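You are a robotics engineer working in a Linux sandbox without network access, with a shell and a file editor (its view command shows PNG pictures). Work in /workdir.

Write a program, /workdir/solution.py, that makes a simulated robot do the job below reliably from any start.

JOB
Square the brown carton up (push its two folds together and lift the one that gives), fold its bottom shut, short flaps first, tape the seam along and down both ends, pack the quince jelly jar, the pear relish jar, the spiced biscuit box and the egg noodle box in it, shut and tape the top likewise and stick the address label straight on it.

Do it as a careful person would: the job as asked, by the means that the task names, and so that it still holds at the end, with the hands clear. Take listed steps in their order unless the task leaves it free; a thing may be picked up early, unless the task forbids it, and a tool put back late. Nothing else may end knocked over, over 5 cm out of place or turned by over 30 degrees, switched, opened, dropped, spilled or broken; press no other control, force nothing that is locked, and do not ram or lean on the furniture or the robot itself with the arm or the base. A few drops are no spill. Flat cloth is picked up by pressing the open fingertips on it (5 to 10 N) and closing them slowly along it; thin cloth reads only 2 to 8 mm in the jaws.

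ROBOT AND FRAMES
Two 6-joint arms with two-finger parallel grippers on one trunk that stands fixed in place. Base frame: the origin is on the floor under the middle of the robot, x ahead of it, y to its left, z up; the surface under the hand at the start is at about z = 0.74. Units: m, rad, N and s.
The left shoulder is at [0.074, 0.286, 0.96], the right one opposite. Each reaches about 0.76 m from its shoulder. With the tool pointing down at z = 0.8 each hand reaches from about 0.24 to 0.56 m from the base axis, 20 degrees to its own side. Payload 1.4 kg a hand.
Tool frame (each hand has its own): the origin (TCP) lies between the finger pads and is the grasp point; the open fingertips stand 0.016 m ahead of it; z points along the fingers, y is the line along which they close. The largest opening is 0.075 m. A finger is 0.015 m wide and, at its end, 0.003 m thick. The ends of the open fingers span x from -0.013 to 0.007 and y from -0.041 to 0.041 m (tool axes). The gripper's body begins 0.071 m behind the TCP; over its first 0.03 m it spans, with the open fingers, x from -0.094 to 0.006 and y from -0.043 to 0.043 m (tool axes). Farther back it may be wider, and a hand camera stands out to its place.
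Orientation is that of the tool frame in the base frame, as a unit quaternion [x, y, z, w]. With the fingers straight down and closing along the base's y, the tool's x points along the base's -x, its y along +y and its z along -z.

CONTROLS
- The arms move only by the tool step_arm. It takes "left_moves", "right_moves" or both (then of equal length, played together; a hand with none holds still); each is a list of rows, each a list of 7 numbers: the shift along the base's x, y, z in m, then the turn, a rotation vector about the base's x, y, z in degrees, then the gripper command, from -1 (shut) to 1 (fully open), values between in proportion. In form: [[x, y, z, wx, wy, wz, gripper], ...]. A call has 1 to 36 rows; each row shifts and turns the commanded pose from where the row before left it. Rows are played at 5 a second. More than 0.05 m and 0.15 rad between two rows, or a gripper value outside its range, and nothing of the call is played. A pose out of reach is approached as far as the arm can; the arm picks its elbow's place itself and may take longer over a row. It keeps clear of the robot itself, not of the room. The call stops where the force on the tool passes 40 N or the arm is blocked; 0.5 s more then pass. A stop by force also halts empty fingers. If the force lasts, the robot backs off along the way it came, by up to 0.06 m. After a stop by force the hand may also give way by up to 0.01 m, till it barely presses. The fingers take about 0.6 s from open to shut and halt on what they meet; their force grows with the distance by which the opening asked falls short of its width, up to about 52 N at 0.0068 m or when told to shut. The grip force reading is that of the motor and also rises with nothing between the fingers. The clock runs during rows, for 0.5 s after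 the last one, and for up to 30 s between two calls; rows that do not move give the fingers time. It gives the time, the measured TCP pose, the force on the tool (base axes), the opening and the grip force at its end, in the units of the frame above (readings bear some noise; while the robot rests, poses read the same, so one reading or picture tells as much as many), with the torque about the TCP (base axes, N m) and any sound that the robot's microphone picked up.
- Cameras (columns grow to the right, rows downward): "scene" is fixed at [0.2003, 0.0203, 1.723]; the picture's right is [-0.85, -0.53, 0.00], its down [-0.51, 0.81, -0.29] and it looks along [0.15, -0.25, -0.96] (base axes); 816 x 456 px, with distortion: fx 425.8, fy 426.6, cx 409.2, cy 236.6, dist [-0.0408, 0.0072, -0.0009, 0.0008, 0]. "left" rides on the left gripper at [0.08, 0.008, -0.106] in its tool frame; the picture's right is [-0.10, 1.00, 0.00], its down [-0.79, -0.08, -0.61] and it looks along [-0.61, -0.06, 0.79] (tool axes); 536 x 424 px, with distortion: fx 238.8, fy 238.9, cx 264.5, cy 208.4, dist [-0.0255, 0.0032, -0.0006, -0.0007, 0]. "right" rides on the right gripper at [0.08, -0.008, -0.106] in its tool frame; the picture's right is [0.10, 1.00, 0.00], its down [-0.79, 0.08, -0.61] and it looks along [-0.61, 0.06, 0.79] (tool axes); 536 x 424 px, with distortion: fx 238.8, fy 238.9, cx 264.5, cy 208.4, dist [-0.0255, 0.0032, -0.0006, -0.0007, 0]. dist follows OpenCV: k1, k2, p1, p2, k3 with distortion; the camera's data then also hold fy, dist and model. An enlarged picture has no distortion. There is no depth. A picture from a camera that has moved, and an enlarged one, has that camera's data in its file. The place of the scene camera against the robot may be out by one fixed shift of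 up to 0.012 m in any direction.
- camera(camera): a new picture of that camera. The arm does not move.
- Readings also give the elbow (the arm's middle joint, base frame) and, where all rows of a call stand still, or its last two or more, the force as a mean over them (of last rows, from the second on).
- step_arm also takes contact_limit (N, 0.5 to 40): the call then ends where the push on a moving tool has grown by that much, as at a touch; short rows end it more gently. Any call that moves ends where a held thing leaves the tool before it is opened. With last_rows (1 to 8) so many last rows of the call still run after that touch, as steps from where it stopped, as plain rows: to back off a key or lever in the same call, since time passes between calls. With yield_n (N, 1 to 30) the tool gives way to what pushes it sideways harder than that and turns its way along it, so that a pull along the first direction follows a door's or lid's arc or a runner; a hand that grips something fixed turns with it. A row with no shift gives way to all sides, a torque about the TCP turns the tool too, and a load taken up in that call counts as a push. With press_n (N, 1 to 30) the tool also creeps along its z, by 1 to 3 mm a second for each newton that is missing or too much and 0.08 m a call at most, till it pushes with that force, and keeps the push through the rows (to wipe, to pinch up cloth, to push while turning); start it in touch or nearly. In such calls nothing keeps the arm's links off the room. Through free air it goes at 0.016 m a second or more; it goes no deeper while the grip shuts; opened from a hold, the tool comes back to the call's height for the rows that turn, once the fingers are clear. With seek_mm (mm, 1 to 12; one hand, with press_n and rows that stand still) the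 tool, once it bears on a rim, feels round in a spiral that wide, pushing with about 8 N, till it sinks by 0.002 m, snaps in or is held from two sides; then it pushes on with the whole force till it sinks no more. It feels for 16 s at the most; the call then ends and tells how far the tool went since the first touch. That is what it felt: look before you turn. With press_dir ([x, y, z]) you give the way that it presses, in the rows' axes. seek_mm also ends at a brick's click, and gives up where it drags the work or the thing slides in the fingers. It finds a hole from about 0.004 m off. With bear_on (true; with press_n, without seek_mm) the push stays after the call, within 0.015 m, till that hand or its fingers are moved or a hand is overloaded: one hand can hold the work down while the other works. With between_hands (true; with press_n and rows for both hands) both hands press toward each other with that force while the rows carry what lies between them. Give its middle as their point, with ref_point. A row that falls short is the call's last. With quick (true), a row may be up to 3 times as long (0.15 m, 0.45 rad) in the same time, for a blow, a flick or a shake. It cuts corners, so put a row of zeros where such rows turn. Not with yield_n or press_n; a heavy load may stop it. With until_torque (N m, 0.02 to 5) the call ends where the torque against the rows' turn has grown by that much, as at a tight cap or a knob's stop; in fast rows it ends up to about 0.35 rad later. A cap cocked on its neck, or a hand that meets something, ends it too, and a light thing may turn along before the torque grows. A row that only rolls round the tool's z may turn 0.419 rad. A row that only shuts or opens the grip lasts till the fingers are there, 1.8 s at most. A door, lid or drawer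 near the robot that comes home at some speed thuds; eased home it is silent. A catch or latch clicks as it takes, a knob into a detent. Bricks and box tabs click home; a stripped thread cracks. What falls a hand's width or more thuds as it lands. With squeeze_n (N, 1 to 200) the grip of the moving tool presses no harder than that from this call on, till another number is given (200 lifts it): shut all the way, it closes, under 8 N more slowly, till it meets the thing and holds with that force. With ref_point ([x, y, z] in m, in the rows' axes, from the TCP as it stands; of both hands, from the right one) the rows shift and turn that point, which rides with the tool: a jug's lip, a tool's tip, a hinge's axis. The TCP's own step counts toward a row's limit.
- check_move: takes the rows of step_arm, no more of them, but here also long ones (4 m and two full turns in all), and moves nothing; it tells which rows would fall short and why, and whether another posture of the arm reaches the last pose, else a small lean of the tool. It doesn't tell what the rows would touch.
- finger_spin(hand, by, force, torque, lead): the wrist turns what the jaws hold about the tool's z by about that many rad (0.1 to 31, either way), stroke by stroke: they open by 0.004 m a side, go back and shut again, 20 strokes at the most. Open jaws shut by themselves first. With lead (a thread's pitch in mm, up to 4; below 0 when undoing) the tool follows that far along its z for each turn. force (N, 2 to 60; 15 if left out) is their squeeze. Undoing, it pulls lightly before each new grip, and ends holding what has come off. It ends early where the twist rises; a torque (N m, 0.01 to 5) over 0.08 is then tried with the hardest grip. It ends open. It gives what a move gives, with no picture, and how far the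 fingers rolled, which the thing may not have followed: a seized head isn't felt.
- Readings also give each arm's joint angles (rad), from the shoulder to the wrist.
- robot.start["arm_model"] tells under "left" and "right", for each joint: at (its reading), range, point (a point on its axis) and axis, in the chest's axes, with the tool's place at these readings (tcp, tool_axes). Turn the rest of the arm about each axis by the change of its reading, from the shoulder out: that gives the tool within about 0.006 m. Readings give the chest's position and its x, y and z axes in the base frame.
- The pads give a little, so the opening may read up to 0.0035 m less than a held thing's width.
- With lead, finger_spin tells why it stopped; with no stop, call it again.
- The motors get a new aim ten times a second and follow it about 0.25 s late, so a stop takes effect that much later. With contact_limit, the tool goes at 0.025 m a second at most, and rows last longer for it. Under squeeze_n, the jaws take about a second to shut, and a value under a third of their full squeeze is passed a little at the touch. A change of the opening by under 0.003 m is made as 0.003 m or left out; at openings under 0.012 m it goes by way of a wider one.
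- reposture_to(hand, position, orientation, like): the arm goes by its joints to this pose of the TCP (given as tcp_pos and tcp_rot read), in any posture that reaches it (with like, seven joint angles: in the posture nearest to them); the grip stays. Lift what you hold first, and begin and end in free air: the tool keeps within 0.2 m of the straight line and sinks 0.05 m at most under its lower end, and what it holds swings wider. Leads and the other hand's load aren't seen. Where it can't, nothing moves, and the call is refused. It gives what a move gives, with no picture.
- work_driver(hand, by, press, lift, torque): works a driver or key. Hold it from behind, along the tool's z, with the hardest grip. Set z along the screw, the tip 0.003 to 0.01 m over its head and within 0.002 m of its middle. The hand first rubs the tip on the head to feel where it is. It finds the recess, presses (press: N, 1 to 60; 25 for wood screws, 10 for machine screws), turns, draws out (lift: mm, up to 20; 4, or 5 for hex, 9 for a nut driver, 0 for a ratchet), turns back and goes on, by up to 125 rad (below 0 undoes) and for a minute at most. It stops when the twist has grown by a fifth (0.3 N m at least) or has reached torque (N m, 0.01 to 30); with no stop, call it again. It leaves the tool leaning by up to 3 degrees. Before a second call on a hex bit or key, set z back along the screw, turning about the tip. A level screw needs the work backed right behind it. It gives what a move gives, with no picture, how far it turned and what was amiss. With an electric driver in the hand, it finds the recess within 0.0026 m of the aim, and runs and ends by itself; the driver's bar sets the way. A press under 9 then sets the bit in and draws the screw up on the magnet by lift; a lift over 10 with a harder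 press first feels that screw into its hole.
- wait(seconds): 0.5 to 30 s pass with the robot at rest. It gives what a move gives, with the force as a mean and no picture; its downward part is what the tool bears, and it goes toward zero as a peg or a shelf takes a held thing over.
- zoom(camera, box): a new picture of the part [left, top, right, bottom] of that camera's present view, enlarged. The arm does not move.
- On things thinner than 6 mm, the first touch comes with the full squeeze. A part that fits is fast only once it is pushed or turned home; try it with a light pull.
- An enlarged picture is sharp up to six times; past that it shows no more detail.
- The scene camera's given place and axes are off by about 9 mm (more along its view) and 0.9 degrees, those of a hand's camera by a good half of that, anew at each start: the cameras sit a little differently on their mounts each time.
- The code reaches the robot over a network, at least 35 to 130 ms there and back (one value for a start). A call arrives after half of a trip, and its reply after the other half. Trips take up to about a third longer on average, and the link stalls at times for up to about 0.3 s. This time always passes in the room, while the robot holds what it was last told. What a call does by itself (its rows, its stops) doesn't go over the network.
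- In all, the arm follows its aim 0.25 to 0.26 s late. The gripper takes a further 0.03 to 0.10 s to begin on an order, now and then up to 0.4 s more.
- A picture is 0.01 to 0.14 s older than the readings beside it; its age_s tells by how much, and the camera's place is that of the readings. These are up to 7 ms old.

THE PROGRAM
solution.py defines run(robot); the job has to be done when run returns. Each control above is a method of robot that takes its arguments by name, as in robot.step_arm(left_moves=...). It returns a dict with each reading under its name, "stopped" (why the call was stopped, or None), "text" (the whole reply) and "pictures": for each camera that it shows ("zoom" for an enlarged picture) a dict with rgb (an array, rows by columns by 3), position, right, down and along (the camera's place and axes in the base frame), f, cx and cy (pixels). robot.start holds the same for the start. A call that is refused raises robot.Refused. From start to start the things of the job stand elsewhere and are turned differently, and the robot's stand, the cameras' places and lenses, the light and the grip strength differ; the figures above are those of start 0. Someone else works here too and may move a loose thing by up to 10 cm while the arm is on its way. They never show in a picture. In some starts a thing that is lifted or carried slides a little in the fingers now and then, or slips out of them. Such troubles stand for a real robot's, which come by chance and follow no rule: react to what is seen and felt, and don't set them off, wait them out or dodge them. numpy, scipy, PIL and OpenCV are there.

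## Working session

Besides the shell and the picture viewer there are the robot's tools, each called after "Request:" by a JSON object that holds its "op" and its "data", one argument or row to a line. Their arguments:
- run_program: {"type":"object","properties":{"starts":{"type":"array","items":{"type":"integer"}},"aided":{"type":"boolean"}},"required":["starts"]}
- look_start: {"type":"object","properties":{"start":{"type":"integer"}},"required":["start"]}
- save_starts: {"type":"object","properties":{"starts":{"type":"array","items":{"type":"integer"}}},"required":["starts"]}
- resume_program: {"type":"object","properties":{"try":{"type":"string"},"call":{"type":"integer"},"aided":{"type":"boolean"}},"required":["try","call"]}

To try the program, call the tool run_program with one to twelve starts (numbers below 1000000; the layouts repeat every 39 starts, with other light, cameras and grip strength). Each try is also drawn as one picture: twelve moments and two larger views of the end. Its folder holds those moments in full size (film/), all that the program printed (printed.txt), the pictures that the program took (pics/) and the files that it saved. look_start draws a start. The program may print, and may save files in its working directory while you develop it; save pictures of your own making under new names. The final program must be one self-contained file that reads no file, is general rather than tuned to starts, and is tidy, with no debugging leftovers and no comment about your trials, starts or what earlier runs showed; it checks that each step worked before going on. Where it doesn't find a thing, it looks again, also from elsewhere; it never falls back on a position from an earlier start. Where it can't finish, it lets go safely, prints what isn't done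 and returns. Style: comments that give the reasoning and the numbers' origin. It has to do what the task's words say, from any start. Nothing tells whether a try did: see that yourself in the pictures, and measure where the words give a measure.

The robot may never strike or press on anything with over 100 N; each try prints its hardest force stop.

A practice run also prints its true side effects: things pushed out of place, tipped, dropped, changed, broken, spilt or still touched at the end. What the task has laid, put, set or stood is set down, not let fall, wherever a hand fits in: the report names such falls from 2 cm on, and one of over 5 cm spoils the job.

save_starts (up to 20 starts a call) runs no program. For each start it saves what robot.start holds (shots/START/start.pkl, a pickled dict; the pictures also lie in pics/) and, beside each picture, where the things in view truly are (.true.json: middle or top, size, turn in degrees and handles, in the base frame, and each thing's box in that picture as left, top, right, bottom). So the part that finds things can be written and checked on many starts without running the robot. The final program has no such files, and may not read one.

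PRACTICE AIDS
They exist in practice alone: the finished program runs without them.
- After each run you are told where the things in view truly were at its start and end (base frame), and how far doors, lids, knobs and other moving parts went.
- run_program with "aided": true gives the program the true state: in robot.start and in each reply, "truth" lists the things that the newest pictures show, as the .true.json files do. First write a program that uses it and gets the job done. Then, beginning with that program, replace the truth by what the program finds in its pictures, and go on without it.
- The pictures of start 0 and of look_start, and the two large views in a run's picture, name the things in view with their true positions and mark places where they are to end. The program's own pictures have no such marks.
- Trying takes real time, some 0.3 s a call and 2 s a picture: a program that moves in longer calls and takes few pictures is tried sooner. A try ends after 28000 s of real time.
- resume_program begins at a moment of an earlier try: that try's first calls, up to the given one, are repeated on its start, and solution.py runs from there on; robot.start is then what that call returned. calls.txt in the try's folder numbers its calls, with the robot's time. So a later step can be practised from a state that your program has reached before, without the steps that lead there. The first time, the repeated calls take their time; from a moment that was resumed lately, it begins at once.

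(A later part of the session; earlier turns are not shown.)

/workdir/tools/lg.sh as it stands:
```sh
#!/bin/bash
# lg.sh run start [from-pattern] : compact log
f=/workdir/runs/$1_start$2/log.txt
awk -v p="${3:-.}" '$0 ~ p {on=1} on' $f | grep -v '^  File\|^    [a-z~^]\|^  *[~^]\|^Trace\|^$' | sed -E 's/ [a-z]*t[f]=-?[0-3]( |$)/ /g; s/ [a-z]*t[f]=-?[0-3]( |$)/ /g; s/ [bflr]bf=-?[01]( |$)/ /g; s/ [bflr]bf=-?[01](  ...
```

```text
truly, parts that move: brown carton front bottom flap turns from 90 (shut) to 0 (open) degrees: 0 at the start, -1.7 to 90.4 on the way, 90.1 at the end; brown carton left bottom flap turns from 90 (shut) to 0 (open) degrees: 0 at the start, 0 to 95.2 on the way, 89.8 at the end; brown carton back bottom flap turns from 90 (shut) to 0 (open) degrees: 0 at the start, -0.9 to 90.3 on the way, 90.1 at the end; brown carton right bottom flap turns from 90 (shut) to 0 (open) degrees: -0 at the start, -3.6 to 94.3 on the way, 89.8 at the end; brown carton left wall turns from 90 (shut) to 0 (open) degrees: 2 at the start, 2 to 135 on the way, 90 at the end; brown carton back wall turns from 90 (shut) to 0 (open) degrees: 178 at the start, 45 to 178 on the way, 90 at the end; brown carton left top flap turns from 90 (shut) to 0 (open) degrees: 0 at the start, 0 to 2 on the way, 1.4 at the end; brown carton front top flap turns from 90 (shut) to 0 (open) degrees: 0 at the start, -0.5 to 1.8 on the way, 0.2 at the end
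pack_next: a jar is not to be seen
pack_next: the goods are not all packed
pack_next: a pose was out of reach
pack_next: the goods are not all packed
pack_next: the goods are not all packed
pack_next: the goods are not all packed
pack_next: the goods are not all packed
pack_next: the goods are not all packed
pack_next: the goods are not all packed
pack_next: the goods are not all packed
Not done: pack the goods; fold its top shut; tape its top; put the tape gun back; stick the label on; take the hands away
call 1201 t=2191

start 16: the program ran to its end; ended at 1683 s after 1168 calls; force stops 0; side effects: parcel relish on the floor; picture: runs/059_start16/film.png
truly, at the start (base frame, m): brown carton middle [0.532, -0.255, 0.742], turned -81.0 degrees; quince jelly jar middle [0.396, 0.017, 0.782], turned -90.0 degrees; brown carton inside top [0.488, -0.262, 0.811], turned -81.0 degrees; pear relish jar middle [0.396, -0.079, 0.782], turned -90.0 degrees; spiced biscuit box middle [0.481, 0.021, 0.776], turned -90.0 degrees; egg noodle box middle [0.481, -0.089, 0.781], turned -90.0 degrees; address label middle [0.601, -0.031, 0.823], turned -90.0 degrees; brown carton left bottom flap middle [0.448, -0.24, 0.748], turned to 0.0 degrees (shut 90.0, open 0.0); brown carton front bottom flap middle [0.448, -0.268, 0.742], turned to 0.0 degrees (shut 90.0, open 0.0); brown carton back bottom flap middle [0.468, -0.401, 0.75], turned to 0.0 degrees (shut 90.0, open 0.0); brown carton left wall middle [0.528, -0.228, 0.748], turned to 2.0 degrees (shut 90.0, open 0.0); brown carton back wall middle [0.552, -0.389, 0.75], turned to 178.0 degrees (shut 90.0, open 0.0); brown carton left top flap middle [0.608, -0.216, 0.748], turned to 0.0 degrees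 (shut 90.0, open 0.0); brown carton front top flap middle [0.616, -0.242, 0.742], turned to 0.0 degrees (shut 90.0, open 0.0); brown carton back top flap middle [0.636, -0.376, 0.75], turned to 0.0 degrees (shut 90.0, open 0.0); parts board middle [0.526, -0.031, 0.744], turned -90.0 degrees
truly, at the end (base frame, m): brown carton middle [0.429, -0.21, 0.792], turned 14.0 degrees; quince jelly jar middle [0.397, -0.25, 0.781], turned 55.0 degrees; brown carton inside top [0.446, -0.277, 0.748], turned 14.0 degrees; spiced biscuit box middle [0.49, -0.296, 0.775], turned 103.0 degrees; egg noodle box middle [0.47, -0.227, 0.78], turned -166.0 degrees; address label middle [0.601, -0.03, 0.823], turned -90.0 degrees; brown carton left top flap middle [0.354, -0.301, 0.874], turned to 0.6 degrees (shut 90.0, open 0.0); brown carton back top flap middle [0.465, -0.343, 0.877], turned to 1.4 degrees (shut 90.0, open 0.0); brown carton left wall middle [0.353, -0.301, 0.792], turned to 89.4 degrees (shut 90.0, open 0.0); blue tape gun middle [0.432, -0.599, 0.777], turned 35.0 degrees; brown carton back wall middle [0.465, -0.344, 0.792], turned to 90.6 degrees (shut 90.0, open 0.0); brown carton front top flap middle [0.429, -0.211, 0.877], turned to 1.3 degrees (shut 90.0, open 0.0); brown carton left bottom flap middle [0.387, -0.292, 0.745], turned to 89.7 degrees (shut 90.0, open 0.0); brown carton back bottom flap middle [0.456, -0.311, 0.742], turned to 90.0 degrees (shut 90.0, open 0.0)
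truly, parts that move: brown carton left bottom flap turns from 90 (shut) to 0 (open) degrees: 0 at the start, 0 to 93.7 on the way, 89.7 at the end; brown carton front bottom flap turns from 90 (shut) to 0 (open) degrees: 0 at the start, -3.3 to 90.3 on the way, 90 at the end; brown carton back bottom flap turns from 90 (shut) to 0 (open) degrees: 0 at the start, -2 to 90.4 on the way, 90 at the end; brown carton left wall turns from 90 (shut) to 0 (open) degrees: 2 at the start, 2 to 135 on the way, 89.4 at the end; brown carton back wall turns from 90 (shut) to 0 (open) degrees: 178 at the start, 45 to 178 on the way, 90.6 at the end; brown carton left top flap turns from 90 (shut) to 0 (open) degrees: 0 at the start, -1.5 to 0.6 on the way, 0.6 at the end; brown carton front top flap turns from 90 (shut) to 0 (open) degrees: 0 at the start, -0.3 to 1.6 on the way, 1.3 at the end; brown carton back top flap turns from 90 (shut) to 0 (open) degrees: 0 at the start, -0.4 to 11.6 on the way, 1.4 at the end
staged drop of a jar at row 3/13 from [ 0.388 -0.116  0.888] tilt 7
pack_next: staged
pack_next: a pose was out of reach
pack_next: a pose was out of reach
pack_next: the goods are not all packed
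pack_next: the goods are not all packed
pack_next: the goods are not all packed
pack_next: the goods are not all packed
Not done: pack the goods; fold its top shut; tape its top; put the tape gun back; stick the label on; take the hands away
call 1168 t=1683

start 19: the program ran to its end; ended at 1936 s after 1306 calls; force stops 0; side effects: parcel biscuits broken; parcel relish was dropped, not set down; pear relish jar was let fall 10 cm into its place; picture: runs/059_start19/film.png
truly, at the start (base frame, m): brown carton middle [0.453, -0.126, 0.742], turned -84.0 degrees; quince jelly jar middle [0.37, 0.179, 0.782], turned -90.0 degrees; brown carton inside top [0.409, -0.131, 0.811], turned -84.0 degrees; pear relish jar middle [0.371, 0.083, 0.782], turned -90.0 degrees; spiced biscuit box middle [0.455, 0.184, 0.776], turned -90.0 degrees; egg noodle box middle [0.456, 0.074, 0.781], turned -90.0 degrees; address label middle [0.576, 0.132, 0.823], turned -90.0 degrees; brown carton left bottom flap middle [0.37, -0.107, 0.748], turned to 0.0 degrees (shut 90.0, open 0.0); brown carton front bottom flap middle [0.369, -0.135, 0.742], turned to 0.0 degrees (shut 90.0, open 0.0); brown carton left wall middle [0.451, -0.099, 0.748], turned to 2.0 degrees (shut 90.0, open 0.0); brown carton back bottom flap middle [0.382, -0.269, 0.75], turned to 0.0 degrees (shut 90.0, open 0.0); brown carton back wall middle [0.467, -0.26, 0.75], turned to 178.0 degrees (shut 90.0, open 0.0); brown carton left top flap middle [0.531, -0.091, 0.748], turned to 0.0 degrees (shut 90.0, open 0.0); brown carton front top flap middle [0.538, -0.118, 0.742], turned to 0.0 degrees (shut 90.0, open 0.0); brown carton back top flap middle [0.551, -0.252, 0.75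], turned to 0.0 degrees (shut 90.0, open 0.0); parts board middle [0.501, 0.132, 0.744], turned -90.0 degrees
truly, at the end (base frame, m): brown carton middle [0.372, -0.161, 0.792], turned 11.0 degrees; quince jelly jar middle [0.348, -0.267, 0.781], turned -103.0 degrees; pear relish jar middle [0.422, -0.039, 0.765], turned -43.0 degrees; spiced biscuit box middle [0.423, -0.246, 0.775], turned -80.0 degrees; egg noodle box middle [0.407, -0.184, 0.78], turned 11.0 degrees; address label middle [0.576, 0.133, 0.823], turned -90.0 degrees; brown carton left top flap middle [0.289, -0.248, 0.874], turned to -1.4 degrees (shut 90.0, open 0.0); brown carton back top flap middle [0.398, -0.297, 0.877], turned to 0.6 degrees (shut 90.0, open 0.0); brown carton left wall middle [0.29, -0.248, 0.792], turned to 89.6 degrees (shut 90.0, open 0.0); blue tape gun middle [0.444, -0.496, 0.777], turned 45.0 degrees; brown carton back wall middle [0.398, -0.297, 0.792], turned to 90.4 degrees (shut 90.0, open 0.0); parts board middle [0.472, -0.436, 0.744], turned -84.0 degrees; brown carton left bottom flap middle [0.324, -0.241, 0.745], turned to 89.6 degrees (shut 90.0, open 0.0); brown carton front top flap middle [0.372, -0.161, 0.878], turned to -0.1 degrees (shut 90.0, open 0.0); brown carton back bottom flap middle [0.392, -0.263, 0.742], turned to 90.0 degrees (shut 90.0, open 0.0); brown carton right top flap middle [0.48, -0.211, 0.874], turned to -0.0 degrees (shut 90.0, open 0.0)
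truly, parts that move: brown carton left bottom flap turns from 90 (shut) to 0 (open) degrees: 0 at the start, 0 to 95.7 on the way, 89.6 at the end; brown carton front bottom flap turns from 90 (shut) to 0 (open) degrees: 0 at the start, -1.8 to 90.3 on the way, 90 at the end; brown carton left wall turns from 90 (shut) to 0 (open) degrees: 2 at the start, 2 to 135 on the way, 89.6 at the end; brown carton back bottom flap turns from 90 (shut) to 0 (open) degrees: 0 at the start, -4.9 to 90.1 on the way, 90 at the end; brown carton back wall turns from 90 (shut) to 0 (open) degrees: 178 at the start, 45 to 178 on the way, 90.4 at the end; brown carton left top flap turns from 90 (shut) to 0 (open) degrees: 0 at the start, -1.7 to 0 on the way, -1.4 at the end; brown carton front top flap turns from 90 (shut) to 0 (open) degrees: 0 at the start, -0.7 to 1.6 on the way, -0.1 at the end; brown carton back top flap turns from 90 (shut) to 0 (open) degrees: 0 at the start, -0.7 to 10.1 on the way, 0.6 at the end
tape_seam: stopped in row 5 (right hand): the held thing left the tool; the commanded pose is now the measured one
tape_seam: stopped in row 9 (right hand): the held thing left the tool; the commanded pose is now the measured one
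staged drop of a jar at row 5/18 from [ 0.363 -0.009  0.882] tilt 2
pack_next: staged
pack_next: stopped in row 5 (left hand): the held thing left the tool; the commanded pose is now the measured one
pack_next: the goods are not all packed
pack_next: stopped in row 6 (right hand): the held thing left the tool; the commanded pose is now the measured one
pack_next: the goods are not all packed
pack_next: the goods are not all packed
pack_next: the goods are not all packed
pack_next: the goods are not all packed
pack_next: stopped in row 5 (left hand): the held thing left the tool; the commanded pose is now the measured one
staged drop of a jar at row 3/28 from [ 0.357 -0.051  0.845] tilt 3
pack_next: staged
pack_next: the goods are not all packed
pack_next: the goods are not all packed
pack_next: the goods are not all packed
pack_next: the goods are not all packed
Not done: pack the goods; fold its top shut; tape its top; put the tape gun back; stick the label on; take the hands away
call 1306 t=1936

start 24: the program ran to its end; ended at 1680 s after 1065 calls; force stops 0; side effects: none; picture: runs/059_start24/film.png
truly, at the start (base frame, m): brown carton middle [0.462, -0.26, 0.742], turned -85.0 degrees; quince jelly jar middle [0.358, 0.025, 0.782], turned -93.0 degrees; brown carton inside top [0.418, -0.264, 0.811], turned -85.0 degrees; pear relish jar middle [0.353, -0.071, 0.782], turned -93.0 degrees; spiced biscuit box middle [0.443, 0.025, 0.776], turned -93.0 degrees; egg noodle box middle [0.438, -0.085, 0.781], turned -93.0 degrees; address label middle [0.561, -0.033, 0.823], turned -93.0 degrees; brown carton front bottom flap middle [0.378, -0.267, 0.742], turned to 0.0 degrees (shut 90.0, open 0.0); brown carton left bottom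 flap middle [0.379, -0.239, 0.748], turned to 0.0 degrees (shut 90.0, open 0.0); brown carton back bottom flap middle [0.389, -0.402, 0.75], turned to 0.0 degrees (shut 90.0, open 0.0); brown carton left wall middle [0.46, -0.232, 0.748], turned to 2.0 degrees (shut 90.0, open 0.0); brown carton back wall middle [0.474, -0.394, 0.75], turned to 178.0 degrees (shut 90.0, open 0.0); brown carton left top flap middle [0.541, -0.225, 0.748], turned to 0.0 degrees (shut 90.0, open 0.0); brown carton front top flap middle [0.547, -0.253, 0.742], turned to 0.0 degrees (shut 90.0, open 0.0); brown carton back top flap middle [0.559, -0.387, 0.75], turned to 0.0 degrees (shut 90.0, open 0.0); parts board middle [0.486, -0.029, 0.744], turned -93.0 degrees
truly, at the end (base frame, m): brown carton middle [0.412, -0.329, 0.792], turned -20.0 degrees; quince jelly jar middle [0.355, -0.023, 0.782], turned -143.0 degrees; pear relish jar middle [0.338, -0.407, 0.781], turned -167.0 degrees; spiced biscuit box middle [0.413, -0.43, 0.775], turned -111.0 degrees; egg noodle box middle [0.426, -0.365, 0.78], turned 161.0 degrees; address label middle [0.561, -0.032, 0.823], turned -93.0 degrees; brown carton left top flap middle [0.296, -0.361, 0.874], turned to -1.4 degrees (shut 90.0, open 0.0); brown carton back top flap middle [0.365, -0.458, 0.877], turned to 1.0 degrees (shut 90.0, open 0.0); brown carton left wall middle [0.297, -0.361, 0.792], turned to 90.2 degrees (shut 90.0, open 0.0); brown carton back wall middle [0.364, -0.459, 0.792], turned to 89.8 degrees (shut 90.0, open 0.0); brown carton front top flap middle [0.411, -0.329, 0.877], turned to 1.2 degrees (shut 90.0, open 0.0); brown carton right top flap middle [0.479, -0.426, 0.874], turned to -0.0 degrees (shut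 90.0, open 0.0); brown carton left bottom flap middle [0.329, -0.373, 0.745], turned to 89.7 degrees (shut 90.0, open 0.0); brown carton back bottom flap middle [0.376, -0.426, 0.742], turned to 90.0 degrees (shut 90.0, open 0.0); blue tape gun middle [0.396, -0.639, 0.777], turned 26.0 degrees; brown carton right wall middle [0.479, -0.426, 0.792], turned to 90.2 degrees (shut 90.0, open 0.0)
truly, parts that move: brown carton front bottom flap turns from 90 (shut) to 0 (open) degrees: 0 at the start, -2.5 to 90.3 on the way, 90 at the end; brown carton left bottom flap turns from 90 (shut) to 0 (open) degrees: 0 at the start, -0.2 to 96.7 on the way, 89.7 at the end; brown carton back bottom flap turns from 90 (shut) to 0 (open) degrees: 0 at the start, -3.8 to 90.3 on the way, 90 at the end; brown carton left wall turns from 90 (shut) to 0 (open) degrees: 2 at the start, 2 to 135 on the way, 90.2 at the end; brown carton back wall turns from 90 (shut) to 0 (open) degrees: 178 at the start, 45 to 178 on the way, 89.8 at the end; brown carton left top flap turns from 90 (shut) to 0 (open) degrees: 0 at the start, -2.2 to 0 on the way, -1.4 at the end; brown carton front top flap turns from 90 (shut) to 0 (open) degrees: 0 at the start, -0.5 to 1.4 on the way, 1.2 at the end; brown carton back top flap turns from 90 (shut) to 0 (open) degrees: 0 at the start, -0.6 to 10.4 on the way, 1 at the end
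fold_shut: stopped in row 9 (left hand): the arm was blocked (hand on something outside); the commanded pose is now the measured one
fold_shut: stopped in row 9 (left hand): the arm was blocked (hand on something outside); the commanded pose is now the measured one
staged drop of a jar at row 5/35 from [ 0.354 -0.023  0.851] tilt 1
pack_next: staged
staged drop of the noodle box at row 3/16 from [ 0.434 -0.123  0.874] tilt 5
pack_next: staged
staged drop of the biscuit box at row 1/14 from [0.437 0.003 0.83 ] tilt 0
pack_next: staged
pack_next: a jar is not to be seen
pack_next: a jar is not to be seen
pack_next: a pose was out of reach
pack_next: a pose was out of reach
pack_next: a pose was out of reach
pack_next: a jar is not to be seen
Not done: pack the goods; fold its top shut; tape its top; put the tape gun back; stick the label on; take the hands away
call 1065 t=1680

start 31: the program ran to its end; ended at 1393 s after 932 calls; force stops 0; side effects: parcel jelly was dropped, not set down; quince jelly jar was let fall 10 cm into its place; picture: runs/059_start31/film.png
truly, at the start (base frame, m): brown carton middle [0.457, -0.05, 0.742], turned -122.0 degrees; quince jelly jar middle [0.36, 0.264, 0.782], turned -96.0 degrees; brown carton inside top [0.419, -0.026, 0.811], turned -122.0 degrees; pear relish jar middle [0.35, 0.169, 0.782], turned -96.0 degrees; spiced biscuit box middle [0.445, 0.259, 0.776], turned -96.0 degrees; egg noodle box middle [0.434, 0.15, 0.781], turned -96.0 degrees; address label middle [0.559, 0.196, 0.823], turned -96.0 degrees; brown carton back bottom flap middle [0.313, -0.119, 0.75], turned to 0.0 degrees (shut 90.0, open 0.0); brown carton front bottom flap middle [0.385, -0.005, 0.742], turned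 to 0.0 degrees (shut 90.0, open 0.0); brown carton left bottom flap middle [0.403, 0.016, 0.748], turned to 0.0 degrees (shut 90.0, open 0.0); parts board middle [0.485, 0.203, 0.744], turned -96.0 degrees; brown carton back wall middle [0.385, -0.164, 0.75], turned to 178.0 degrees (shut 90.0, open 0.0); brown carton left wall middle [0.471, -0.027, 0.748], turned to 2.0 degrees (shut 90.0, open 0.0); label feeder middle [0.585, 0.193, 0.785], turned -96.0 degrees; brown carton back top flap middle [0.457, -0.21, 0.75], turned to 0.0 degrees (shut 90.0, open 0.0); brown carton front top flap middle [0.529, -0.096, 0.742], turned to 0.0 degrees (shut 90.0, open 0.0)
truly, at the end (base frame, m): brown carton middle [0.359, -0.108, 0.792], turned 19.0 degrees; quince jelly jar middle [0.429, 0.017, 0.765], turned -34.0 degrees; brown carton inside top [0.381, -0.174, 0.748], turned 19.0 degrees; pear relish jar middle [0.358, -0.219, 0.781], turned 118.0 degrees; spiced biscuit box middle [0.424, -0.186, 0.775], turned -71.0 degrees; egg noodle box middle [0.395, -0.123, 0.78], turned -161.0 degrees; address label middle [0.559, 0.197, 0.823], turned -96.0 degrees; brown carton left top flap middle [0.292, -0.205, 0.874], turned to -1.3 degrees (shut 90.0, open 0.0); blue tape gun middle [0.423, -0.467, 0.777], turned 56.0 degrees; brown carton back top flap middle [0.41, -0.237, 0.877], turned to 0.9 degrees (shut 90.0, open 0.0); brown carton left wall middle [0.293, -0.205, 0.792], turned to 87.2 degrees (shut 90.0, open 0.0); parts board middle [0.471, -0.423, 0.744], turned -85.0 degrees; brown carton back wall middle [0.41, -0.237, 0.792], turned to 92.8 degrees (shut 90.0, open 0.0); brown carton left bottom flap middle [0.325, -0.192, 0.745], turned to 89.6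 degrees (shut 90.0, open 0.0)
truly, parts that move: brown carton back bottom flap turns from 90 (shut) to 0 (open) degrees: 0 at the start, -1 to 90.2 on the way, 90 at the end; brown carton front bottom flap turns from 90 (shut) to 0 (open) degrees: 0 at the start, -3.3 to 90.3 on the way, 90 at the end; brown carton left bottom flap turns from 90 (shut) to 0 (open) degrees: 0 at the start, 0 to 94.1 on the way, 89.6 at the end; brown carton back wall turns from 90 (shut) to 0 (open) degrees: 178 at the start, 46.1 to 178 on the way, 92.8 at the end; brown carton left wall turns from 90 (shut) to 0 (open) degrees: 2 at the start, 2 to 133.9 on the way, 87.2 at the end; brown carton back top flap turns from 90 (shut) to 0 (open) degrees: 0 at the start, -0.8 to 11.2 on the way, 0.9 at the end; brown carton front top flap turns from 90 (shut) to 0 (open) degrees: 0 at the start, -0.6 to 1.8 on the way, 1.3 at the end; brown carton left top flap turns from 90 (shut) to 0 (open) degrees: 0 at the start, -1.3 to 0 on the way, -1.3 at the end
start_folds: the right hand cannot reach [ 0.4  -0.14  0.94]
staged drop of a jar at row 1/14 from [0.335 0.012 0.84 ] tilt 4
pack_next: staged
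staged drop of a jar at row 2/14 from [ 0.338 -0.003  0.851] tilt 4
pack_next: staged
pack_next: the goods are not all packed
pack_next: the goods are not all packed
pack_next: the goods are not all packed
pack_next: the goods are not all packed
pack_next: the goods are not all packed
pack_next: the goods are not all packed
Not done: pack the goods; fold its top shut; tape its top; put the tape gun back; stick the label on; take the hands away
call 932 t=1393

start 35: the program ran to its end; ended at 2597 s after 1698 calls; force stops 0; side effects: none; picture: runs/059_start35/film.png
truly, at the start (base frame, m): brown carton middle [0.443, -0.056, 0.742], turned -77.0 degrees; quince jelly jar middle [0.297, 0.221, 0.782], turned -89.0 degrees; brown carton inside top [0.4, -0.067, 0.811], turned -77.0 degrees; pear relish jar middle [0.299, 0.125, 0.782], turned -89.0 degrees; spiced biscuit box middle [0.382, 0.227, 0.776], turned -89.0 degrees; egg noodle box middle [0.385, 0.117, 0.781], turned -89.0 degrees; address label middle [0.503, 0.178, 0.823], turned -89.0 degrees; brown carton left bottom flap middle [0.358, -0.048, 0.748], turned to 0.0 degrees (shut 90.0, open 0.0); brown carton front bottom flap middle [0.36, -0.076, 0.742], turned to 0.0 degrees (shut 90.0, open 0.0); parts board middle [0.428, 0.177, 0.744], turned -89.0 degrees; brown carton left wall middle [0.437, -0.03, 0.748], turned to 2.0 degrees (shut 90.0, open 0.0); label feeder middle [0.529, 0.179, 0.785], turned -89.0 degrees; brown carton back bottom flap middle [0.392, -0.207, 0.75], turned to 0.0 degrees (shut 90.0, open 0.0); brown carton back wall middle [0.474, -0.188, 0.75], turned to 178.0 degrees (shut 90.0, open 0.0); brown carton left top flap middle [0.516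, -0.011, 0.748], turned to 0.0 degrees (shut 90.0, open 0.0); brown carton front top flap middle [0.526, -0.037, 0.742], turned to 0.0 degrees (shut 90.0, open 0.0)
truly, at the end (base frame, m): brown carton middle [0.489, -0.162, 0.792], turned -95.0 degrees; quince jelly jar middle [0.396, 0.013, 0.765], turned -46.0 degrees; address label middle [0.415, -0.165, 0.845], turned 175.0 degrees; blue tape gun middle [0.423, -0.45, 0.777], turned 0.0 degrees; parts board middle [0.428, -0.449, 0.744], turned -91.0 degrees; brown carton right top flap middle [0.414, -0.218, 0.839], turned to 89.8 degrees (shut 90.0, open 0.0); brown carton right wall middle [0.411, -0.252, 0.792], turned to 89.8 degrees (shut 90.0, open 0.0); brown carton back top flap middle [0.385, -0.153, 0.843], turned to 90.1 degrees (shut 90.0, open 0.0)
truly, parts that move: brown carton left bottom flap turns from 90 (shut) to 0 (open) degrees: 0 at the start, 0 to 92.6 on the way, 89.7 at the end; brown carton front bottom flap turns from 90 (shut) to 0 (open) degrees: 0 at the start, -0.9 to 90.3 on the way, 90 at the end; brown carton left wall turns from 90 (shut) to 0 (open) degrees: 2 at the start, 2 to 135 on the way, 89.8 at the end; brown carton back bottom flap turns from 90 (shut) to 0 (open) degrees: 0 at the start, -1 to 90.3 on the way, 90 at the end; brown carton back wall turns from 90 (shut) to 0 (open) degrees: 178 at the start, 45 to 178 on the way, 90.2 at the end; brown carton left top flap turns from 90 (shut) to 0 (open) degrees: 0 at the start, -5.8 to 93.7 on the way, 89.8 at the end; brown carton front top flap turns from 90 (shut) to 0 (open) degrees: 0 at the start, -13.2 to 90.3 on the way, 90.1 at the end; brown carton back top flap turns from 90 (shut) to 0 (open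) degrees: 0 at the start, -1.2 to 90.3 on the way, 90.1 at the end
start_folds: the right hand cannot reach [ 0.39 -0.19  0.94]
tape_seam: stopped in row 5 (right hand): the held thing left the tool; the commanded pose is now the measured one
tape_seam: stopped in row 34 (left hand): the held thing left the tool; the commanded pose is now the measured one
tape_seam: a pose was out of reach
tape_seam: a pose was out of reach
staged drop of a jar at row 6/19 from [0.315 0.027 0.905] tilt 1
pack_next: staged
staged drop of a jar at row 4/20 from [ 0.314 -0.036  0.873] tilt 6
pack_next: staged
staged drop of the biscuit box at row 3/16 from [ 0.336 -0.028  0.888] tilt 8
pack_next: staged
pack_next: stopped in row 6 (right hand): the held thing left the tool; the commanded pose is now the measured one
a jar has fallen into the carton
The job is done.
call 1698 t=2597

start 38: the program ran to its end; ended at 1742 s after 1161 calls; force stops 0; side effects: none; picture: runs/059_start38/film.png
truly, at the start (base frame, m): brown carton middle [0.381, -0.238, 0.742], turned -63.0 degrees; quince jelly jar middle [0.315, 0.083, 0.782], turned -98.0 degrees; brown carton inside top [0.341, -0.258, 0.811], turned -63.0 degrees; pear relish jar middle [0.302, -0.012, 0.782], turned -98.0 degrees; spiced biscuit box middle [0.4, 0.076, 0.776], turned -98.0 degrees; egg noodle box middle [0.385, -0.033, 0.781], turned -98.0 degrees; address label middle [0.512, 0.008, 0.823], turned -98.0 degrees; brown carton left bottom flap middle [0.296, -0.25, 0.748], turned to 0.0 degrees (shut 90.0, open 0.0); brown carton front bottom flap middle [0.305, -0.277, 0.742], turned to 0.0 degrees (shut 90.0, open 0.0); brown carton left wall middle [0.369, -0.213, 0.748], turned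 to 2.0 degrees (shut 90.0, open 0.0); brown carton back bottom flap middle [0.367, -0.397, 0.75], turned to 0.0 degrees (shut 90.0, open 0.0); brown carton left top flap middle [0.441, -0.176, 0.748], turned to 0.0 degrees (shut 90.0, open 0.0); brown carton back wall middle [0.443, -0.358, 0.75], turned to 178.0 degrees (shut 90.0, open 0.0); brown carton front top flap middle [0.457, -0.199, 0.742], turned to 0.0 degrees (shut 90.0, open 0.0); brown carton back top flap middle [0.518, -0.319, 0.75], turned to 0.0 degrees (shut 90.0, open 0.0); parts board middle [0.437, 0.018, 0.744], turned -98.0 degrees
truly, at the end (base frame, m): brown carton middle [0.39, -0.172, 0.792], turned 9.0 degrees; quince jelly jar middle [0.358, -0.205, 0.781], turned -179.0 degrees; brown carton inside top [0.401, -0.24, 0.748], turned 9.0 degrees; pear relish jar middle [0.213, -0.073, 0.071], turned 169.0 degrees; spiced biscuit box middle [0.439, -0.258, 0.775], turned -81.0 degrees; egg noodle box middle [0.426, -0.192, 0.78], turned -171.0 degrees; address label middle [0.512, 0.01, 0.823], turned -97.0 degrees; brown carton left top flap middle [0.306, -0.255, 0.874], turned to 0.3 degrees (shut 90.0, open 0.0); brown carton back top flap middle [0.412, -0.308, 0.877], turned to 0.6 degrees (shut 90.0, open 0.0); blue tape gun middle [0.332, -0.614, 0.777], turned 32.0 degrees; brown carton left wall middle [0.305, -0.256, 0.792], turned to 89.9 degrees (shut 90.0, open 0.0); brown carton back wall middle [0.412, -0.309, 0.792], turned to 90.1 degrees (shut 90.0, open 0.0); parts board middle [0.419, -0.582, 0.744], turned -95.0 degrees; brown carton left bottom flap middle [0.339, -0.25, 0.745], turned to 89.7 degrees (shut 90.0, open 0.0); brown carton front top flap middle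 [0.39, -0.171, 0.877], turned to -1.1 degrees (shut 90.0, open 0.0); brown carton back bottom flap middle [0.407, -0.275, 0.742], turned to 90.0 degrees (shut 90.0, open 0.0)
truly, parts that move: brown carton left bottom flap turns from 90 (shut) to 0 (open) degrees: 0 at the start, 0 to 97.1 on the way, 89.7 at the end; brown carton front bottom flap turns from 90 (shut) to 0 (open) degrees: 0 at the start, -0.9 to 90.3 on the way, 90 at the end; brown carton left wall turns from 90 (shut) to 0 (open) degrees: 2 at the start, 2 to 135 on the way, 89.9 at the end; brown carton back bottom flap turns from 90 (shut) to 0 (open) degrees: 0 at the start, -3.7 to 90.3 on the way, 90 at the end; brown carton left top flap turns from 90 (shut) to 0 (open) degrees: 0 at the start, 0 to 0.3 on the way, 0.3 at the end; brown carton back wall turns from 90 (shut) to 0 (open) degrees: 178 at the start, 45 to 178 on the way, 90.1 at the end; brown carton front top flap turns from 90 (shut) to 0 (open) degrees: 0 at the start, -1.1 to 2.3 on the way, -1.1 at the end; brown carton back top flap turns from 90 (shut) to 0 (open) degrees: 0 at the start, -0.9 to 10.6 on the way, 0.6 at the end
staged drop of a jar at row 9/34 from [ 0.322 -0.002  0.877] tilt 1
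pack_next: staged
staged drop of a jar at row 1/14 from [ 0.307 -0.027  0.84 ] tilt 3
pack_next: staged
pack_next: a jar is not to be seen
staged drop of the noodle box at row 10/36 from [ 0.335 -0.09   0.903] tilt 7
pack_next: staged
pack_next: the goods are not all packed
pack_next: the goods are not all packed
pack_next: a jar is not to be seen
pack_next: a jar is not to be seen
pack_next: the goods are not all packed
pack_next: the goods are not all packed
Not done: pack the goods; fold its top shut; tape its top; put the tape gun back; stick the label on; take the hands away
call 1161 t=1742
```

```bash
cd /workdir; W=190 tools/lg.sh 059 13 'ck find_goods' | grep -v 'SEE\|face:\|AIM' | head -90
```

```text
[553 890s] == ck find_goods
[553 890s] direct a jar 1.14
[556 896s] FIND a jar q=0.41 [0.235 -0.214 0. ] moved [-4. -123. 0.] <close_on:2091>
[556 896s] direct a jar -0.46
[556 896s] relay a jar -0.09 ('right', array([0., 0., -1.]), 0)
[556 896s] relay the noodle box 0.8 ('left', array([-0. , -0.26, -0.97]), 0)
[560 910s] FIND the noodle box q=0.63 [0.434 0.066 91.765] moved [1. 1. 0.] <close_on:2091>
[570 920s] NOTE grip l: F=[0.3 -0.3 -1. ] err=[0. 1. 1.] w=0.0582 r: F=[0.8 -0.2 -3.4] err=[-2. -1. 3.] w=0.0733 
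[572 923s] LOW 0
[580 932s] NOTE down l: F=[-0.3 -0. 0.4] err=[1. 2. 0.] w=0.0582 r: F=[0.8 -0.2 -3.5] err=[-2. -1. 4.] w=0.0733 
[583 941s] direct the noodle box 1.17
[586 949s] FIND the noodle box q=0.69 [0.359 -0.024 31.214] moved [-1. 6. -0.] <close_on:2091>
[593 956s] NOTE grip l: F=[0.8 -0.3 -0.5] err=[-4. 1. 1.] w=0.0749 r: F=[-0.1 -0.5 1.3] err=[-1. -0. -1.] w=0.0579 
[595 960s] choose r 1.40 #2/3 az=-10 tilt=17 x=[-0.2 1. -0.1] 0.0s <put_in:2659>
[595 960s] LOW 0.07
[598 962s] HELD q=0.72 n=1 slid=[-1.7 10.4 1. ] +-[1.5 2. 1.7] w=0.0566 F=[0.3 0.5 -0.5] <_held:3173>
[607 971s] NOTE in l: F=[0.7 -0.4 -0.1] err=[-4. 1. 0.] w=0.0749 r: F=[-0.2 0. 0.4] err=[-1. 0. 0.] w=0.0566 
[610 975s] NOTE left l: F=[0.7 -0.4 0.3] err=[-5. 0. -0.] w=0.0749 r: F=[-0.3 -0.2 1.9] err=[-2. -0. -2.] w=0.0666 
[611 978s] == ck pack_next
[611 978s] direct a jar -0.57
[611 978s] relay a jar -0.2 ('right', array([0., 0., -1.]), 0)
[611 978s] relay a jar 0.8 ('left', array([0.26, 0. , -0.97]), 0)
[615 988s] FIND a jar q=0.60 [0.346 0.168 0. ] moved [0. 2. 0.] <close_on:2091>
[623 998s] NOTE grip l: F=[-0.2 0.4 1.4] err=[-0. 0. -2.] w=0.0496 r: F=[0.3 -0.3 -1. ] err=[-1. 2. 1.] w=0.0666 
[625 1001s] LOW 0
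[633 1010s] NOTE down l: F=[0.6 -2.4 -13.3] err=[30. -19. 50.] w=0.0499 r: F=[0.3 -0.3 -0.8] err=[-2. 2. 1.] w=0.0666 
[636 1019s] direct a jar 1.25
[649 1037s] TROUBLE nd(thing, arm): | ~~~~~~~~~^^^^^^^^^^^^ | File "solution.py", line 3163, in _find | before = thing.place; r = _find0(self, thing, *a) | ~~~~~~^^^^^^^^^^^^^^^^^ | File "so
[650 1037s] NOTE trouble l: F=[0.5 -0.3 0.3] err=[-3. 1. -0.] w=0.0736 r: F=[0.3 0.5 -1.4] err=[-0. -1. 1.] w=0.0726 
[660 1051s] FIND the biscuit box q=0.61 [0.429 0.172 90.657] moved [0. 0. -0.] <find_goods:2733>
[662 1051s] FIND a jar q=0.32 [0.241 -0.257 0. ] moved [6. -43. 0.] <find_goods:2733>
[663 1051s] FIND a jar q=0.41 [0.22 -0.123 0. ] moved [-140. -93. 60.] <find_goods:2733>
[666 1060s] direct a jar -0.06
[666 1060s] relay a jar 0.63 ('right', array([0.07, 0.25, -0.97]), 0)
[670 1066s] FIND a jar q=0.36 [0.255 -0.105 0. ] moved [14. 152. 0.] <close_on:2091>
[671 1068s] direct a jar 1.02
[674 1076s] FIND a jar q=0.34 [0.237 -0.219 0. ] moved [-19. -114. 0.] <close_on:2091>
[674 1076s] direct a jar -0.06
[674 1076s] relay a jar -0.15 ('right', array([0., 0., -1.]), 0)
[674 1076s] relay a jar 0.8 ('left', array([-0.35, -0.35, -0.87]), 0)
[678 1092s] FIND a jar q=0.32 [0.229 -0.124 0. ] moved [9. -1. 0.] <close_on:2091>
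[684 1101s] NOTE grip l: F=[0.5 0.8 0.8] err=[-2. -3. -0.] w=0.0000 r: F=[0.7 0.1 -2.3] err=[-2. -1. 3.] w=0.0726 
[688 1104s] FIND a jar q=0.32 [0.234 -0.128 0. ] moved [5. -4. 0.] <open_from:2114>
[689 1110s] direct a jar 1.11
[692 1118s] FIND a jar q=0.37 [0.235 -0.268 0. ] moved [0. -140. 0.] <close_on:2091>
[692 1118s] direct a jar 0.42
[696 1130s] FIND a jar q=0.41 [0.225 -0.114 0. ] moved [-9. 154. 0.] <close_on:2091>
[696 1130s] direct a jar 1.02
[700 1141s] FIND a jar q=0.35 [0.234 -0.267 0. ] moved [9. -153. 0.] <close_on:2091>
[700 1141s] direct a jar 0.43
[704 1153s] FIND a jar q=0.39 [0.226 -0.081 0. ] moved [-8. 187. 0.] <close_on:2091>
[704 1153s] direct a jar 1.01
[708 1163s] FIND a jar q=0.37 [0.234 -0.266 0. ] moved [8. -185. 0.] <close_on:2091>
[708 1163s] TROUBLE Traceback (most recent call last): | File "solution.py", line 3003, in carry_out | step(shop) | ~~~~^^^^^^ | File "solution.py", line 2706, in pack_next | raise Trouble("
[709 1163s] NOTE trouble l: F=[0.2 -0.1 0.6] err=[-3. -2. -0.] w=0.0749 r: F=[0.3 0.2 -1.4] err=[-0. -1. 1.] w=0.0726 
[720 1180s] FIND the biscuit box q=0.62 [0.429 0.172 90.653] moved [0. 0. -0.] <find_goods:2733>
[722 1180s] FIND a jar q=0.33 [0.239 -0.311 0. ] moved [3. -92. 0.] <find_goods:2733>
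[724 1180s] FIND a jar q=0.33 [0.241 -0.256 0. ] moved [6. 10. 0.] <find_goods:2733>
[727 1189s] direct a jar 0.69
[730 1192s] FIND a jar q=0.39 [0.224 -0.085 0. ] moved [-15. 225. 0.] <close_on:2091>
[730 1192s] direct a jar 0.72
[734 1202s] FIND a jar q=0.32 [0.236 -0.145 0. ] moved [12. -59. 0.] <close_on:2091>
[734 1202s] direct a jar 0.57
[737 1204s] FIND a jar q=0.34 [0.234 -0.307 0. ] moved [-2. -162. 0.] <close_on:2091>
[737 1204s] direct a jar 1.01
[738 1213s] SHORT right hand out of reach, approached as far as the arm can: row 32 (row 32: the arm would meet the robot's body; short by 0.01 m and 0.052 rad) right joints allow a turn abo
[738 1213s] TROUBLE ile "solution.py", line 1389, in go | self.rig.play({arm: path}, grips=None if grip is None else {arm: grip}) | ~~~~~~~~~~~~~^^^^^^^^^^^^^^^^^^^^^^^^^^^^^^^^^^^^^^^^^^^^^
[739 1213s] NOTE trouble l: F=[0.3 0.4 -1.9] err=[-1. -1. 2.] w=0.0749 r: F=[-0. 0. 0.] err=[0. 0. 0.] w=0.0726 
[751 1226s] FIND the biscuit box q=0.61 [0.429 0.172 91.156] moved [-0. -0. 1.] <find_goods:2733>
[754 1226s] FIND a jar q=0.33 [0.234 -0.312 0. ] moved [-0. -5. 0.] <find_goods:2733>
[756 1226s] FIND a jar q=0.32 [0.241 -0.252 0. ] moved [1. 3. 0.] <find_goods:2733>
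[759 1236s] direct a jar 1.02
[762 1239s] FIND a jar q=0.40 [0.226 -0.084 0. ] moved [-8. 228. 0.] <close_on:2091>
[762 1239s] direct a jar 1.01
[766 1251s] FIND a jar q=0.43 [0.236 -0.213 0. ] moved [10. -129. 0.] <close_on:2091>
[766 1251s] direct a jar -0.37
[766 1251s] relay a jar 0.57 ('right', array([0.07, 0.25, -0.97]), 0)
[771 1269s] FIND a jar q=0.36 [0.238 -0.138 0. ] moved [-3. 115. 0.] <close_on:2091>
[772 1271s] direct a jar 1.01
[776 1284s] FIND a jar q=0.35 [0.234 -0.273 0. ] moved [-5. -136. 0.] <close_on:2091>
[776 1284s] direct a jar 0.56
[780 1296s] FIND a jar q=0.39 [0.229 -0.08 0. ] moved [-5. 193. 0.] <close_on:2091>
[780 1296s] direct a jar 1.03
[784 1306s] FIND a jar q=0.38 [0.234 -0.262 0. ] moved [6. -182. 0.] <close_on:2091>
[784 1306s] direct a jar 0.35
[784 1306s] relay a jar 0.65 ('right', array([0., 0., -1.]), 0)
[789 1321s] FIND a jar q=0.38 [0.228 -0.076 0. ] moved [-7. 186. 0.] <close_on:2091>
[790 1322s] direct a jar 1.02
[794 1334s] FIND a jar q=0.39 [0.201 -0.195 0. ] moved [-26. -119. 0.] <close_on:2091>
[794 1334s] TROUBLE Traceback (most recent call last): | File "solution.py", line 3003, in carry_out | step(shop) | ~~~~^^^^^^ | File "solution.py", line 2706, in pack_next | raise Trouble("
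```

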